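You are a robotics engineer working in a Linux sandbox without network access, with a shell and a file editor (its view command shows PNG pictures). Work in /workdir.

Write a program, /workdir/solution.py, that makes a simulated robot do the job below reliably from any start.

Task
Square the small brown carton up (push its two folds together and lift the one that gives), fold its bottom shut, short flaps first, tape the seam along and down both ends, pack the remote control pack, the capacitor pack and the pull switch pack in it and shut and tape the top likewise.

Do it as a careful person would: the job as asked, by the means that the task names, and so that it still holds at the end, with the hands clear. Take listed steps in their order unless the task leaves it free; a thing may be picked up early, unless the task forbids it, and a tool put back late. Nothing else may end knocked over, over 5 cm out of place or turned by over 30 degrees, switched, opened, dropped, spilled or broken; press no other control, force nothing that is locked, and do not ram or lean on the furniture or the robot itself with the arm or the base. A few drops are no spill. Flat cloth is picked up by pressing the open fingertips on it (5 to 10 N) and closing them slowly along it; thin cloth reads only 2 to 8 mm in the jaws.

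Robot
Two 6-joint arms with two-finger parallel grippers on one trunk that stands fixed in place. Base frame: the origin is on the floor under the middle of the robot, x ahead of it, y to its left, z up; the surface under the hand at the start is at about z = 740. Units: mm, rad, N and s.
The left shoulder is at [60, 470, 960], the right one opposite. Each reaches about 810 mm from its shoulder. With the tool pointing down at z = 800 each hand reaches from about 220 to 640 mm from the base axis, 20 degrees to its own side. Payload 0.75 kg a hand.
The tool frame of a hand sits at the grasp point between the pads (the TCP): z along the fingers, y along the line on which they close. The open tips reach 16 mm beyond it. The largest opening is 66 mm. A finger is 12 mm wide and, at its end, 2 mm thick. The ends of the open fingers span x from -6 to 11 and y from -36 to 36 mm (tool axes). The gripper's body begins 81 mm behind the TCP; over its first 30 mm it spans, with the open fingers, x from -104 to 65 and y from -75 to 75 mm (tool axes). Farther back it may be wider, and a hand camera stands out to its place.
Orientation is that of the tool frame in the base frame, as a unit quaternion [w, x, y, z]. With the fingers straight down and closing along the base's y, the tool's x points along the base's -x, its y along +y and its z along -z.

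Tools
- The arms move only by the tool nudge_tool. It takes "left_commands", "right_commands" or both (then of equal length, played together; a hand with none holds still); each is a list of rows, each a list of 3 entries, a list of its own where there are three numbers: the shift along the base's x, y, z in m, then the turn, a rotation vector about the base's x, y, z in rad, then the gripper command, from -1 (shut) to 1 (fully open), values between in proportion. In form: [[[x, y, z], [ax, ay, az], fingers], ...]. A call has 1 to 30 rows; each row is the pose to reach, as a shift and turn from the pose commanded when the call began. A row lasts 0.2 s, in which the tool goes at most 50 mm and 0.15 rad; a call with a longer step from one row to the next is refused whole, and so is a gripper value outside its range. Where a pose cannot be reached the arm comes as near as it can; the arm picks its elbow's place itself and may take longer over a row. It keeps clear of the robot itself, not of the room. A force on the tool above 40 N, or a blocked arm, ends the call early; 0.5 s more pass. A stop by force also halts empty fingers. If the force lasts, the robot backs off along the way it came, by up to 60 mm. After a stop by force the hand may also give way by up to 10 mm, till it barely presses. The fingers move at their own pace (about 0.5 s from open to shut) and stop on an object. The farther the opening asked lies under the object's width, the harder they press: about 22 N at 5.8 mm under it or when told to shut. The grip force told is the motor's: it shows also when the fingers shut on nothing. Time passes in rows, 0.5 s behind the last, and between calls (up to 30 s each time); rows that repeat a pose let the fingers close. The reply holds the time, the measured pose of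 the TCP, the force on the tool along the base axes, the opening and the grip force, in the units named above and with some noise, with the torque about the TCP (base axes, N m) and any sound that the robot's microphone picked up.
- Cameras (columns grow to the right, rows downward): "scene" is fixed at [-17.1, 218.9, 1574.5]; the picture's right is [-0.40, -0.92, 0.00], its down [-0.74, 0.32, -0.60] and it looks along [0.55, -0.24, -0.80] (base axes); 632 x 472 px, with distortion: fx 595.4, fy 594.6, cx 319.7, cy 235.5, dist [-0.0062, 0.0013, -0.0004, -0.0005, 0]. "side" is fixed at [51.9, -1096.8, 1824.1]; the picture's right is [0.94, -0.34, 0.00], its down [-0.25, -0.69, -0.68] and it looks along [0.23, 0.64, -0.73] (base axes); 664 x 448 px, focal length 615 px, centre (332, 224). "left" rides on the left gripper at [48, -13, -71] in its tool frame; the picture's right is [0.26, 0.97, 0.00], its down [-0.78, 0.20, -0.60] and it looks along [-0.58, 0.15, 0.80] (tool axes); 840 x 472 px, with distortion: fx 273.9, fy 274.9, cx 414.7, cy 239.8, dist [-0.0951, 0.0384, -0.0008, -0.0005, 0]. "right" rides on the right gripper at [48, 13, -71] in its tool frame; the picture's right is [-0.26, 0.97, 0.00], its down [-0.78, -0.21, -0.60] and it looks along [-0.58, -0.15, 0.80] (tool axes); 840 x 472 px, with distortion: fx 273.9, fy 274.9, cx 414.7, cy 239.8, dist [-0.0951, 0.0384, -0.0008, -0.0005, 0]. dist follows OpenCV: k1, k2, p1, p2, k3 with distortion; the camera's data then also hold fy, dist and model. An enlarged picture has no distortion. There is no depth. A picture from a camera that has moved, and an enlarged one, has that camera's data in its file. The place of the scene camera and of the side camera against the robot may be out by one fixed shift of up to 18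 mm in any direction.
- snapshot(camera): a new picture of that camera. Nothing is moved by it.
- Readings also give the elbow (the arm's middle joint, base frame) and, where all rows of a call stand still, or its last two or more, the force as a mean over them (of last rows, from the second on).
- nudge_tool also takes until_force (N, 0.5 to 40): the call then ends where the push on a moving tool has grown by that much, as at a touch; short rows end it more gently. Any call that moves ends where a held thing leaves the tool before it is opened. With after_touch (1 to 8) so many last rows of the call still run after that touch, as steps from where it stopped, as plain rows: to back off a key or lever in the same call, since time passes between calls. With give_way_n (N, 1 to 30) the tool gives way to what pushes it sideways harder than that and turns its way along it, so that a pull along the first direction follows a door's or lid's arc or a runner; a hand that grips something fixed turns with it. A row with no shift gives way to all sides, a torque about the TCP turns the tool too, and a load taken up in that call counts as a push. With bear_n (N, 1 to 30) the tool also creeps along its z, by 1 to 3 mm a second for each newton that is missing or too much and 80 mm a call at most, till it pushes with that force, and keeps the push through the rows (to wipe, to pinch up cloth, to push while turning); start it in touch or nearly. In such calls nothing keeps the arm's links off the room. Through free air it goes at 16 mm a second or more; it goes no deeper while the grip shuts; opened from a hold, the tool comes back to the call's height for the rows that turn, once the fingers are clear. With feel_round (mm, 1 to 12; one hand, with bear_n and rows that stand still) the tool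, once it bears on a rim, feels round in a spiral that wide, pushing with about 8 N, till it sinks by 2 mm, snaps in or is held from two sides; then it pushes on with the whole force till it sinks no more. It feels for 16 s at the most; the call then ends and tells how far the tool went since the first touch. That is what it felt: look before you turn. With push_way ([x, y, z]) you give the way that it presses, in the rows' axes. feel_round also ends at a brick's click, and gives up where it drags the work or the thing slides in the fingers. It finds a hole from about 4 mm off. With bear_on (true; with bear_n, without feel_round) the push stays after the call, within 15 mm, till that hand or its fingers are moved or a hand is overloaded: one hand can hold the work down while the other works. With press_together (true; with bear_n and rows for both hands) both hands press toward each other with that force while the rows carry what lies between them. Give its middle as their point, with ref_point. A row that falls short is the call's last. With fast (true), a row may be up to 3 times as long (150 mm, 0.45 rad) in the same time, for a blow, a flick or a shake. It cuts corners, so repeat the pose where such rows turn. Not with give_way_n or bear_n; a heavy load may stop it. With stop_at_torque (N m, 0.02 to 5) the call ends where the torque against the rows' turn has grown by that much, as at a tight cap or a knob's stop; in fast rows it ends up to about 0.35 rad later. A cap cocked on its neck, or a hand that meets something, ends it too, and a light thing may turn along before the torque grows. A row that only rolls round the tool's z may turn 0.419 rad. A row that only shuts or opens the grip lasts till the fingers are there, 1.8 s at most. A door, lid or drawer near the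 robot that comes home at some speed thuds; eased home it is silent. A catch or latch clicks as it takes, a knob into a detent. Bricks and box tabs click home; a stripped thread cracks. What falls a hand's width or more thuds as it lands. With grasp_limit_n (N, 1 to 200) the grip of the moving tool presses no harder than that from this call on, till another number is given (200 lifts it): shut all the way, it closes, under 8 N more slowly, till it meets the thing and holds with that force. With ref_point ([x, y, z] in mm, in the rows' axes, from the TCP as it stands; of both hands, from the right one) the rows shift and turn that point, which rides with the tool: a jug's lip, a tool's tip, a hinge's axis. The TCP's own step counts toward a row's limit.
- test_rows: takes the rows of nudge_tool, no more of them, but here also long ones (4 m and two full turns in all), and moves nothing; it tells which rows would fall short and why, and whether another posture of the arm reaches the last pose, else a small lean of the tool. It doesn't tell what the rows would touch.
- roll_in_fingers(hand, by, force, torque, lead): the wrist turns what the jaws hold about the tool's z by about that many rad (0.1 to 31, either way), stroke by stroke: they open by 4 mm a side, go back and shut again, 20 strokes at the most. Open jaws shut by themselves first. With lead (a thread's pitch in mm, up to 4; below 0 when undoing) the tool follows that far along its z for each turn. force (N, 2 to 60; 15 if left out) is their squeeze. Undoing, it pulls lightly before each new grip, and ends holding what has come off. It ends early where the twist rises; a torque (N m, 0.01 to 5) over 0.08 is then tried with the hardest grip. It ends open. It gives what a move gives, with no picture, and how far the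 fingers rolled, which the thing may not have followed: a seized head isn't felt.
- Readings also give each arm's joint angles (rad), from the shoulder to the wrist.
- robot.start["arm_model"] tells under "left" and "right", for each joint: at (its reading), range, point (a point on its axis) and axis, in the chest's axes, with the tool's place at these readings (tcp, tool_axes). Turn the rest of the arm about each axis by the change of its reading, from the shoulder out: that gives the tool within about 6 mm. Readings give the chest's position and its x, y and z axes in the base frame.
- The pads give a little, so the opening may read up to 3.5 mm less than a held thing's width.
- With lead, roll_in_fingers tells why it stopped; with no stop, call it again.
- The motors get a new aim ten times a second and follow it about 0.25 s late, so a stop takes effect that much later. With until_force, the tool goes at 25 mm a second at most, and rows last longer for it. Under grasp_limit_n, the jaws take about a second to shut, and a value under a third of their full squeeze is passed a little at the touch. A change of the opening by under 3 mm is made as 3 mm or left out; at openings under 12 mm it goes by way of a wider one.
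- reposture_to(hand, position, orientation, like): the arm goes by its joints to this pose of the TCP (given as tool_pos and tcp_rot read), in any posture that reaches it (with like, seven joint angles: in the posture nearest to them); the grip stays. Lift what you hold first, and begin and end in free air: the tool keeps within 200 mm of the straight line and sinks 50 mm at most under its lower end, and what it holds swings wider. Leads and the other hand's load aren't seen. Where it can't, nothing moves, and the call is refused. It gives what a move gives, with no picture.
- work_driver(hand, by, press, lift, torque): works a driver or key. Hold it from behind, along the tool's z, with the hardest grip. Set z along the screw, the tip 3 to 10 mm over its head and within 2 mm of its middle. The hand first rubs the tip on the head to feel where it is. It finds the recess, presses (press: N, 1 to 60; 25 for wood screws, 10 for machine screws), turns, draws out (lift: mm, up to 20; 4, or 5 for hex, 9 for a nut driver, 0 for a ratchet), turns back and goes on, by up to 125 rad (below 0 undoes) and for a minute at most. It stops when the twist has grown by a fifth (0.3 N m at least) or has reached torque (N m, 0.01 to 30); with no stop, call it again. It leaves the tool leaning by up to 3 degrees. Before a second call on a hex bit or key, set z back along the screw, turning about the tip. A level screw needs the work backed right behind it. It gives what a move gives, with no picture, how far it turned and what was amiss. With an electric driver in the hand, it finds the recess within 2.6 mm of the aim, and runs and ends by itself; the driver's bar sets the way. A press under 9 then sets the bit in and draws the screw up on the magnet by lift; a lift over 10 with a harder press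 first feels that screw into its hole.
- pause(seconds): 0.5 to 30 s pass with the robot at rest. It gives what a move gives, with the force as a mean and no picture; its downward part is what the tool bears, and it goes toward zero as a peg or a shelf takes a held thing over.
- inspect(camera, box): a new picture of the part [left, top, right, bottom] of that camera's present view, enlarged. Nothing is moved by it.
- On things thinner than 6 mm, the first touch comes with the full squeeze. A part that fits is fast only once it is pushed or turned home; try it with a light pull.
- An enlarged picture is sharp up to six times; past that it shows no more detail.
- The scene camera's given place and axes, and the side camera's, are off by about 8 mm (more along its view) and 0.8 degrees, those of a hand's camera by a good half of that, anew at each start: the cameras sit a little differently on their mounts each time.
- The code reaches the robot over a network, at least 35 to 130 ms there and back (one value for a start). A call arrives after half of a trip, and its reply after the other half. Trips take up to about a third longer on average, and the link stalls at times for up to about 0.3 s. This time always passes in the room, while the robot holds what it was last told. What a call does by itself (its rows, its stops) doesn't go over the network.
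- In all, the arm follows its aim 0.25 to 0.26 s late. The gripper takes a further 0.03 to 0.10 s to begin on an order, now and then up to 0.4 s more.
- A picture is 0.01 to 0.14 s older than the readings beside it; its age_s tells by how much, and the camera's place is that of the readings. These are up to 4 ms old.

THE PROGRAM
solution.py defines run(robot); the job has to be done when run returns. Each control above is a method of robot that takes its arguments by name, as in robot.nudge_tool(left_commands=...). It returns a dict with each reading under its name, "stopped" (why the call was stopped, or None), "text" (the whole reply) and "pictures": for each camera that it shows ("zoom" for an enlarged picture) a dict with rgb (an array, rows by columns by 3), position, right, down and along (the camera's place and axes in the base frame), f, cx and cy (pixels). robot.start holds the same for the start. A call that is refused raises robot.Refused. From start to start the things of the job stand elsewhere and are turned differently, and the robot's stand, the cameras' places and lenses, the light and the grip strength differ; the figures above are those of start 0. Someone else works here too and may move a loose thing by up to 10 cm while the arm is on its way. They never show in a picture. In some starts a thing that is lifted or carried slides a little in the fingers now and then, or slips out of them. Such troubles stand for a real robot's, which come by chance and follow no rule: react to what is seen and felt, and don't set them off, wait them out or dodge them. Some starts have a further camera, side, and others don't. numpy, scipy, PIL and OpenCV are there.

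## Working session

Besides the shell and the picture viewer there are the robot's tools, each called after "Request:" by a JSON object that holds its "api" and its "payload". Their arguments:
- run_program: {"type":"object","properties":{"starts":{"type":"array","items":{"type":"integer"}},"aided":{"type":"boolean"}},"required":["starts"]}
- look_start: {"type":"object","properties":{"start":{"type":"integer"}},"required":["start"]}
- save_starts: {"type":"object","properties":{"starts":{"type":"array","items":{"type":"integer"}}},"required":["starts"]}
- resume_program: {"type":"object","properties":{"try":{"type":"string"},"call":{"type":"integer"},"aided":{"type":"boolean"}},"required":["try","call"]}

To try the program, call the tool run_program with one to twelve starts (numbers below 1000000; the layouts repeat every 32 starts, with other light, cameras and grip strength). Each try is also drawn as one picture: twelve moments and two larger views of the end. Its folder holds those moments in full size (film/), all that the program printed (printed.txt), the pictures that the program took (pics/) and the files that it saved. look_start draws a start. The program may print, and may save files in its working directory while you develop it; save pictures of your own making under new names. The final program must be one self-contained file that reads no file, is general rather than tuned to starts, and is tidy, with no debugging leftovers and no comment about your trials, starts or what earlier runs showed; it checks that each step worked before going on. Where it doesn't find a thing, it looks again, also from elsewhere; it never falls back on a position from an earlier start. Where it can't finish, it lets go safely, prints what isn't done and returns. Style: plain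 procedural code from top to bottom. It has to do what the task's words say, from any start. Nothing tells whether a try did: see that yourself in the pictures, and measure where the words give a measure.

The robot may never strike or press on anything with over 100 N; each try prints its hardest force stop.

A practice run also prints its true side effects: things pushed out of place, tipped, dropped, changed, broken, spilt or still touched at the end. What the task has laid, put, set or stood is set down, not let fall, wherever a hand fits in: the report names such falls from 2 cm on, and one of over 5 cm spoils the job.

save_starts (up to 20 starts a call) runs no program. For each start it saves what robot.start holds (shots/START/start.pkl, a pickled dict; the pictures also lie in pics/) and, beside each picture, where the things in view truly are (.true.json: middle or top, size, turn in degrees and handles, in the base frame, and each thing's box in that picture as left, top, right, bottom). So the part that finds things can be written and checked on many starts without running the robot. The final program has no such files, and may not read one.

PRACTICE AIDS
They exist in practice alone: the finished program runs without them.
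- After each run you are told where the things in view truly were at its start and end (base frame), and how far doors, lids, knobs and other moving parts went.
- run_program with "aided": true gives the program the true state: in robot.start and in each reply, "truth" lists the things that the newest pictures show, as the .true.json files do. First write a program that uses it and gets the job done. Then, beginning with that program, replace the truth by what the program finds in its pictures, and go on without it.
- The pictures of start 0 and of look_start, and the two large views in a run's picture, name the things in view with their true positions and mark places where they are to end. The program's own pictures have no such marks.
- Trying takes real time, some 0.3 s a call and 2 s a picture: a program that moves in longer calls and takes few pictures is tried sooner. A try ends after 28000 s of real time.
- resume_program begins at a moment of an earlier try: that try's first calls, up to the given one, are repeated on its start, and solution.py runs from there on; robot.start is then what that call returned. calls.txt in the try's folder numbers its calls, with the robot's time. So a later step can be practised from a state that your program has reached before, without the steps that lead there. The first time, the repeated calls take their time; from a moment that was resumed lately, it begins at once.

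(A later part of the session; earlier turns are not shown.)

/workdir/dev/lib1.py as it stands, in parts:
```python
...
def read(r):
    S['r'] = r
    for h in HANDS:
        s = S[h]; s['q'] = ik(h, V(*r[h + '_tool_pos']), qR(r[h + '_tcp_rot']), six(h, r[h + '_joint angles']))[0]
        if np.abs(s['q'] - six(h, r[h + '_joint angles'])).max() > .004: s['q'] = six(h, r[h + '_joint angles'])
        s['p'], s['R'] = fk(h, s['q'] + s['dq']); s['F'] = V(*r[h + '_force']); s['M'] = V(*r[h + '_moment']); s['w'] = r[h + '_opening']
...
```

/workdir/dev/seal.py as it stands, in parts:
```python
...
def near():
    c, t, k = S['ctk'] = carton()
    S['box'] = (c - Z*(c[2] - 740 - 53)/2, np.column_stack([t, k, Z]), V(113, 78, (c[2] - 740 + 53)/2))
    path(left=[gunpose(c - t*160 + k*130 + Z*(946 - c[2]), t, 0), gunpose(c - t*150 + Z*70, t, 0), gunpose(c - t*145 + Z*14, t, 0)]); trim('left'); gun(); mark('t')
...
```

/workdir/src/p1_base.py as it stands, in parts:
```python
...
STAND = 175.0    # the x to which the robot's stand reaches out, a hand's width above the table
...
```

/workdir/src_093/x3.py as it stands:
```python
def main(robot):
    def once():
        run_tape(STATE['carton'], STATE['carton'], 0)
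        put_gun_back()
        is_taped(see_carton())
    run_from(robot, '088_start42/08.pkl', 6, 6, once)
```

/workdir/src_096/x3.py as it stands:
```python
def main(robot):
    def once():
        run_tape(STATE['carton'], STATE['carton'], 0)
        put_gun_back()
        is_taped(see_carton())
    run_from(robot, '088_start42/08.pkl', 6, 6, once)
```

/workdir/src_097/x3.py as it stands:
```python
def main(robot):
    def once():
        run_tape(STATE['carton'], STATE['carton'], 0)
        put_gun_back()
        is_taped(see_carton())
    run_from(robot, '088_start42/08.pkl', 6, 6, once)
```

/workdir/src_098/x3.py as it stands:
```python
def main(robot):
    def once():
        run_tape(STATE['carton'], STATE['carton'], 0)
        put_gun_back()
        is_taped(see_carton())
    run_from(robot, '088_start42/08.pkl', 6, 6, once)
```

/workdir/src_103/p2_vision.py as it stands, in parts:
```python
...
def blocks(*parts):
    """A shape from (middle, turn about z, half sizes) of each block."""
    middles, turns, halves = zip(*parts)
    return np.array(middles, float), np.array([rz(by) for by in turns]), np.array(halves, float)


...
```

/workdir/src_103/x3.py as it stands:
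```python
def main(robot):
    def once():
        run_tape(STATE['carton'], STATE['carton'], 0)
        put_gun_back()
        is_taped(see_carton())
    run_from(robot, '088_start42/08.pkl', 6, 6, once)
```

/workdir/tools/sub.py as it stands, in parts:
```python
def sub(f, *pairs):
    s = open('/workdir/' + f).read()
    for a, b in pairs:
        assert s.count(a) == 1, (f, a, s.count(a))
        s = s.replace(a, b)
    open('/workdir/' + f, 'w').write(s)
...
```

```bash
cd /workdir && grep -n "STAND" src/p*.py && awk 'length>120 {print FILENAME": "FNR}' src/p[0-9]_*.py && cat src/x3.py && wc -l src/p[0-9]_*.py && diff -r src src_103 | head -80
```

```text
src/p1_base.py:19:STAND = 175.0    # the x to which the robot's stand reaches out, a hand's width above the table
src/p4_tape.py:7:STAND = blocks(((-26, 0, 735), 0, (200, 600, 98)))
src/p4_tape.py:206:    others = obstacles(GUN) + [carton['shape'], STAND, blocks((BENCH - Z * 50, 0, (600, 900, 50)))]
src/p5_job.py:72:        clear_of_stand = STAND + np.hypot(127, 78) + 110 * abs(cosd(yaw)) + 12
src/p3_steps.py: 271
def main(robot):
    run_from(robot, '105_start142/03.pkl', 1, 2)
  350 src/p1_base.py
  604 src/p2_vision.py
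  418 src/p3_steps.py
  493 src/p4_tape.py
  162 src/p5_job.py
 2027 total
diff -r src/p1_base.py src_103/p1_base.py
19d18
< STAND = 175.0    # the x to which the robot's stand reaches out, a hand's width above the table
diff -r src/p3_steps.py src_103/p3_steps.py
271c271
<     """Rolls the carton, held by its short walls, a quarter round and to the result's x; aside too if things lie near."""
---
>     """Rolls the carton, held by its short walls, over one edge; it goes a little aside first if things lie near."""
273,274c273
<         x = np.interp(abs(tipped - start), (0, 15), (carton['fit'][0], result['fit'][0]))
<         return clamp(altered(carton, 0, x), tipped, roll + tipped - start, out, up, *more)
---
>         return clamp(carton, tipped, roll + tipped - start, out, up, *more)
276c275
<     _, y = roomiest(turning_points(), here + grid([0], np.arange(-30, 31, 5), [0]), here)
---
>     place = roomiest(turning_points(), here + grid([0], np.arange(-30, 31, 5), [0]), here)
280c279
<     expect(altered(result, 1, y))
---
>     expect(altered(result, slice(2), place))
282c281
<     carton = altered(carton, 1, y)
---
>     carton = altered(carton, slice(2), place)
diff -r src/p5_job.py src_103/p5_job.py
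71,73c71
<         x, y, yaw, square = carton['fit'][:4]
<         clear_of_stand = STAND + np.hypot(127, 78) + 110 * abs(cosd(yaw)) + 12
<         quarter_turn(carton, 0, 90, 0, 0, 20, carton_at(max(x, clear_of_stand), y, yaw, square, standing=True))
---
>         quarter_turn(carton, 0, 90, 0, 0, 20, carton_at(*carton['fit'][:4], standing=True))
diff -r src/x3.py src_103/x3.py
2c2,6
<     run_from(robot, '105_start142/03.pkl', 1, 2)
---
>     def once():
>         run_tape(STATE['carton'], STATE['carton'], 0)
>         put_gun_back()
>         is_taped(see_carton())
>     run_from(robot, '088_start42/08.pkl', 6, 6, once)
Only in src: x9.py
```

```bash
cd /workdir && python - <<'E'
exec(open('/workdir/tools/sub.py').read())
sub('src/p1_base.py',("STAND = 175.0    # the x to which the robot's stand reaches out, a hand's width above the table","STAND_FRONT = 174.0    # the x to which the robot's stand reaches out, a hand's width above the table"))
sub('src/p4_tape.py',("STAND = blocks(((-26, 0, 735), 0, (200, 600, 98)))","STAND = blocks(((STAND_FRONT - 200, 0, 735), 0, (200, 600, 98)))"))
sub('src/p5_job.py',("clear_of_stand = STAND + ","clear_of_stand = STAND_FRONT + "))
sub('src/p3_steps.py',("Rolls the carton, held by its short walls, a quarter round and to the result's x; aside too if things lie near.","Rolls the carton by its short walls a quarter round, to the result's x; aside too if things lie near."))
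E
awk 'length>120 {print FILENAME": "FNR}' src/p[0-9]_*.py; cat src/p1_base.py
```

```text
"""Erects a small carton, tapes its bottom, packs three packs in it and tapes its top.

Units are mm, N and degrees (joint angles in rad), in the robot's base frame.
"""
import cv2
import numpy as np
from scipy.optimize import least_squares, minimize
from scipy.spatial.transform import Rotation

# ---------------------------------------------------------------- geometry


def V(*a):
    return np.array(a, float)


O, X, Y, Z = V(0, 0, 0), V(1, 0, 0), V(0, 1, 0), V(0, 0, 1)
TABLE = 740.0
STAND_FRONT = 174.0    # the x to which the robot's stand reaches out, a hand's width above the table
norm = np.linalg.norm


def unit(v):
    return np.asarray(v, float) / norm(v)


def sind(d):
    return np.sin(np.radians(d))


def cosd(d):
    return np.cos(np.radians(d))


def wrap(d, period=360):
    return (d + period / 2) % period - period / 2


def rotvec(v):
    return cv2.Rodrigues(np.asarray(v, float))[0]


def logrot(R):
    return Rotation.from_matrix(R).as_rotvec()


def turn(axis, d):
    return rotvec(unit(axis) * np.radians(d))


def ry(d):
    c, s = cosd(d), sind(d)
    return np.array([[c, 0, s], [0, 1, 0], [-s, 0, c]])


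def rz(d):
    c, s = cosd(d), sind(d)
    return np.array([[c, -s, 0], [s, c, 0], [0, 0, 1]])


def heading(d):
    return V(cosd(d), sind(d), 0)


def frame(z, y):
    """Tool axes with the fingers along z, closing as nearly along y as they can."""
    z = unit(z)
    y = unit(y - z * (y @ z))
    return np.column_stack([np.cross(y, z), y, z])


def lean(d, by, roll=0):
    """Tool axes that point down, leaning `by` toward the level direction d, jaws across d."""
    return frame(unit(d) * sind(by) - Z * cosd(by), np.cross(Z, d)) @ rz(roll)


def grid(*axes):
    return np.stack(np.meshgrid(*axes, indexing='ij'), -1).reshape(-1, len(axes)).astype(float)


# ---------------------------------------------------------------- arm model

HANDS = ('left', 'right')
SIDE = {'left': 1, 'right': -1}
SHOULDER = {'left': V(60, 470, 960), 'right': V(60, -470, 960)}
MIRROR = {'left': V(-1, 1, 1, -1, 1, -1), 'right': V(1, 1, 1, 1, 1, 1)}
UPPER_ARM, ELBOW_BEND, FOREARM, HAND = 305.9, 0.196, 300.0, 199.7
JOINT_MIN = V(-3.054, -1.815, 0.035, -3.054, -1.832, -3.054)
JOINT_MAX = V(3.054, 1.221, 3.106, 3.054, 2.199, 3.054)
STIFFNESS = V(80, 280, 270, 70, 140, 10) * 1000          # N mm / rad
FRICTION = V(.0024, .0117, .0096, .0038, .0043, .0034)   # rad by which a joint trails
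REACH = 598                                              # shoulder to wrist
TIP = V(0, 0, 16)


def forward(h, a):
    """TCP, tool axes, Jacobian and the joints' places for six joint angles."""
    a = np.degrees(a)
    R1 = rz(a[0])
    shoulder = SHOULDER[h]
    elbow = shoulder + R1 @ ry(a[1] + np.degrees(ELBOW_BEND))[:, 2] * UPPER_ARM
    R3 = R1 @ ry(a[1] + a[2])
    wrist = elbow + R3[:, 2] * FOREARM
    R4 = R3 @ rz(a[3])
    R = R4 @ ry(a[4]) @ rz(a[5])
    p = wrist + R[:, 2] * HAND
    axes = np.array([Z, R1[:, 1], R1[:, 1], R3[:, 2], R4[:, 1], R[:, 2]])
    joints = np.array([shoulder, shoulder, elbow, wrist, wrist, wrist])
    return p, R, np.vstack([np.cross(axes, p - joints).T, axes.T]), joints


def tool(h, a):
    return forward(h, a)[:2]


def wrist_reach(h, p, R):
    return norm(p - R[:, 2] * HAND - SHOULDER[h])


def drawn_in(h, p, R):
    """The pose, brought toward the shoulder on the level as far as it takes to be within easy reach."""
    d = p - R[:, 2] * HAND - SHOULDER[h]
    return p - unit(d * (1, 1, 0)) * max(0, norm(d[:2]) - np.sqrt((REACH - 18) ** 2 - d[2] ** 2)), R


def inverse(h, p, R, flipped):
    """Joint angles for a pose, with the wrist bent one way or, flipped, the other."""
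    d = p - R[:, 2] * HAND - SHOULDER[h]
    elbow = np.arccos(np.clip((d @ d - UPPER_ARM ** 2 - FOREARM ** 2) / (2 * UPPER_ARM * FOREARM), -1, 1))
    rise = np.arctan2(np.hypot(d[0], d[1]), d[2])
    rise -= np.arctan2(FOREARM * np.sin(elbow), UPPER_ARM + FOREARM * np.cos(elbow))
    a1, a2, a3 = np.arctan2(d[1], d[0]), rise - ELBOW_BEND, elbow + ELBOW_BEND
    M = (rz(np.degrees(a1)) @ ry(np.degrees(a2 + a3))).T @ R
    s = -1 if flipped else 1
    return V(a1, a2, a3, np.arctan2(s * M[1, 2], s * M[0, 2]), s * np.arccos(np.clip(M[2, 2], -1, 1)),
             np.arctan2(s * M[2, 1], -s * M[2, 0]))


def inverse_near(h, p, R, near):
    """The joint angles for a pose that follow on from `near` without a jump."""
    both = [inverse(h, p, R, flipped) for flipped in (False, True)]
    for a in both:
        a[[3, 5]] = near[[3, 5]] + wrap(a[[3, 5]] - near[[3, 5]], 2 * np.pi)
    return min(both, key=lambda a: np.abs(a - near).sum())


def reachable(h, p, R, a):
    return wrist_reach(h, p, R) < REACH and np.all(a > JOINT_MIN) and np.all(a < JOINT_MAX)


def within_reach(h, p, R):
    return reachable(h, p, R, inverse(h, p, R, False))


def sag(h, a):
    """How far the arm's own weight turns each joint from its command."""
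    p, _, J, joints = forward(h, a)

    def moment(d):
        return np.cross(d, -Z * 1e-6) @ J[3:]
    return (moment(joints[2] - joints[0]) * V(0, 23, 0, 0, 0, 0)
            + moment(joints[3] - joints).diagonal() * V(0, 30.4, 28, 0, 0, 0)
            + moment(p - joints[3]) * V(0, 13.6, 12.5, 38, 18.3, 0))


# ---------------------------------------------------------------- motion
# A waypoint is (TCP, tool axes, grip, push); None, or a short tuple, keeps what there is.
# The push is a force on the world, made by commanding the soft joints that much too far.

STATE = {}
ARM = {h: {} for h in HANDS}


def call(name, **arguments):
    """One robot call; keeps its readings and what was heard."""
    reply = getattr(STATE['robot'], name)(**arguments)
    if 'left_tool_pos' in reply:
        take_readings(reply)
    STATE['heard'] += ' '.join(line for line in reply['text'].split('\n') if line.startswith('heard'))
    return reply


def take_readings(reply):
    for h, arm in ARM.items():
        w, x, y, z = reply[h + '_tcp_rot']
        told = V(*reply[h + '_joint angles'])[[0, 1, 3, 4, 5, 6]] * MIRROR[h]
        finer = inverse_near(h, V(*reply[h + '_tool_pos']), Rotation.from_quat([x, y, z, w]).as_matrix(), told)
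        arm['read'] = finer if np.abs(finer - told).max() < .004 else told
        arm['p'], arm['R'] = tool(h, arm['read'] + arm['offset'])
        arm['opening'], arm['force'] = reply[h + '_opening'], V(*reply[h + '_force'])


def begin(robot):
    STATE.clear()
    STATE.update(robot=robot, heard='')
    for arm in ARM.values():
        arm.clear()
        arm.update(offset=np.zeros(6), grip=1.0, push_at=O, load=0.0, load_at=O)
    take_readings(robot.start)
    for h in HANDS:
        hold_still(h)


def set_aim(h, a, **more):
    ARM[h].update(aim=a, **more)
    ARM[h]['aim_p'], ARM[h]['aim_R'] = tool(h, a)


def reposture(h, a, trail):
    arm = ARM[h]
    command = a - arm['offset'] - sag(h, a) + trail + lead(h, a, O)
    p, R = tool(h, command)
    x, y, z, w = Rotation.from_matrix(R).as_quat()
    reply = call('reposture_to', hand=h, position=p.tolist(), orientation=[float(v) for v in (w, x, y, z)],
                 like=np.insert(command * MIRROR[h], 2, 0).tolist())
    set_aim(h, a, command=(p, R), trail=trail, trim=np.zeros(6), push=O)
    return reply


def hold_still(h):
    """Makes the place where the arm is its aim, with no push."""
    reposture(h, ARM[h]['read'] + ARM[h]['offset'], np.zeros(6))


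def lead(h, a, push):
    """The joint offsets that give this push and bear the load in the hand."""
    arm = ARM[h]
    _, R, J, _ = forward(h, a)
    pairs = (push, arm['push_at']), (Z * arm['load'], arm['load_at'])
    return sum(J.T @ np.r_[f, np.cross(R @ r, f)] for f, r in pairs) / STIFFNESS


def command_rows(h, rows):
    """nudge_tool rows for rows of (joint angles, grip, push), and the arm's state behind them."""
    arm = ARM[h]
    p0, R0 = last_p, last_R = arm['command']
    before, trail = arm['aim'] + lead(h, arm['aim'], arm['push']), arm['trail']
    out = []
    for a, grip, push in rows:
        led = a + lead(h, a, push)
        trail, before = np.clip(trail + 4 * (led - before), -FRICTION, FRICTION), led
        p, R = tool(h, led - arm['offset'] - sag(h, a) + trail + arm['trim'])
        step, spin = p - last_p, logrot(R @ last_R.T)
        last_p = last_p + step * min(1, 49.5 / (norm(step) + 1e-9))
        last_R = rotvec(spin * min(1, .148 / (norm(spin) + 1e-9))) @ last_R
        out.append([((last_p - p0) / 1000).tolist(), logrot(last_R @ R0.T).tolist(), float(grip)])
    return out, dict(a=a, command=(last_p, last_R), trail=trail, grip=grip, push=push)


def play(rows, **options):
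    for i in range(0, len(next(iter(rows.values()))), 30):
        made = {h: command_rows(h, rows[h][i:i + 30]) for h in rows}
        reply = call('nudge_tool', **{h + '_commands': made[h][0] for h in rows}, **options)
        for h in rows:
            set_aim(h, **made[h][1])
        if reply['stopped']:
            for h in HANDS:
                hold_still(h)
            raise RuntimeError('an arm was stopped: ' + str(reply['stopped']))


def plan_rows(ways, step, spin, by_joints):
    """Rows of (joint angles, grip, push) that take the hands through their waypoints together."""
    now = {h: (ARM[h]['aim_p'], ARM[h]['aim_R'], ARM[h]['grip'], ARM[h]['push']) for h in ways}
    angles = {h: ARM[h]['aim'] for h in ways}
    rows = {h: [] for h in ways}
    for goals in zip(*ways.values()):
        goal = {h: tuple(old if new is None else new for old, new in zip(now[h], tuple(g) + (None,) * 3))
                for h, g in zip(ways, goals)}
        tracks, count = {}, 1
        for h in ways:
            (p0, R0), (p1, R1) = now[h][:2], goal[h][:2]
            track = [angles[h]]
            end = inverse(h, p1, R1, angles[h][4] < 0)
            for u in np.linspace(0, 1, 13)[1:]:
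                if by_joints:
                    a = angles[h] + (end - angles[h]) * u
                    p, R = (p1, R1) if u == 1 else tool(h, a)
                else:
                    p, R = p0 + (p1 - p0) * u, rotvec(logrot(R1 @ R0.T) * u) @ R0
                    a = inverse_near(h, p, R, track[-1])
                if not reachable(h, p, R, a):
                    raise RuntimeError('the %s arm cannot reach %s' % (h, np.round(p)))
                pa, Ra = tool(h, track[-1])
                need = max(norm(p - pa) / step, norm(logrot(R @ Ra.T)) / spin, np.abs(a - track[-1]).max() / .16)
                count = max(count, int(np.ceil(12 * need - 1e-3)))
                track.append(a)
            tracks[h] = np.array(track)
        for h in ways:
            for u in np.arange(1, count + 1) / count:
                angles[h] = V(*[np.interp(u * 12, range(13), column) for column in tracks[h].T])
                rows[h].append((angles[h], goal[h][2], now[h][3] + (goal[h][3] - now[h][3]) * u))
        now = goal
    return rows


def move(left=None, right=None, step=30, spin=.11, dwell=0, by_joints=False, **options):
    """Takes one hand or both through lists of waypoints, at `step` mm a row at the most."""
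    ways = {h: way for h, way in zip(HANDS, (left, right)) if way}
    rows = plan_rows(ways, step, spin, by_joints)
    play({h: r + r[-1:] * dwell for h, r in rows.items()}, **options)


def go(h, *waypoints, **options):
    move(**{h: list(waypoints)}, **options)


def both(*pairs, **options):
    move([pair[0] for pair in pairs], [pair[1] for pair in pairs], **options)


def shift(h, d, **options):
    go(h, (ARM[h]['aim_p'] + d, None, None, O), **options)


def set_grip(h, grip, dwell=1, **options):
    go(h, (None, None, grip), dwell=dwell, **options)


def swing(h, p, R, grip=None, flipped=False):
    """Goes to a pose in free air by the joints, whatever posture the arm is in."""
    arm = ARM[h]
    a = inverse(h, p, R, flipped)
    if not reachable(h, p, R, a):
        raise RuntimeError('the %s arm cannot reach %s' % (h, np.round(p)))
    if grip is not None and grip != arm['grip']:
        set_grip(h, grip, 0)
    reply = reposture(h, a, np.clip(4 * (a - arm['aim']), -FRICTION, FRICTION))
    if reply['stopped'] or np.abs(arm['read'] + arm['offset'] - a).max() > .1:
        hold_still(h)
        raise RuntimeError('the %s arm did not get to %s' % (h, np.round(p)))


def settle(*hands):
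    """Corrects what the arms, in free air, are short of their aims."""
    hands = [h for h in hands if norm(ARM[h]['p'] - ARM[h]['aim_p']) > 1.5]
    for h in hands:
        arm = ARM[h]
        error = arm['aim'] - arm['offset'] - arm['read']
        taken_up = np.sign(error) * FRICTION * np.where(error * arm['trail'] > 0, 1, .7)
        arm['trail'] = np.where(np.abs(error) > .002, taken_up, arm['trail'])
        arm['trim'] = arm['trim'] + error * .7
    if hands:
        play({h: [(ARM[h]['aim'], ARM[h]['grip'], ARM[h]['push'])] for h in hands})


def wait(seconds):
    call('pause', seconds=seconds)
```

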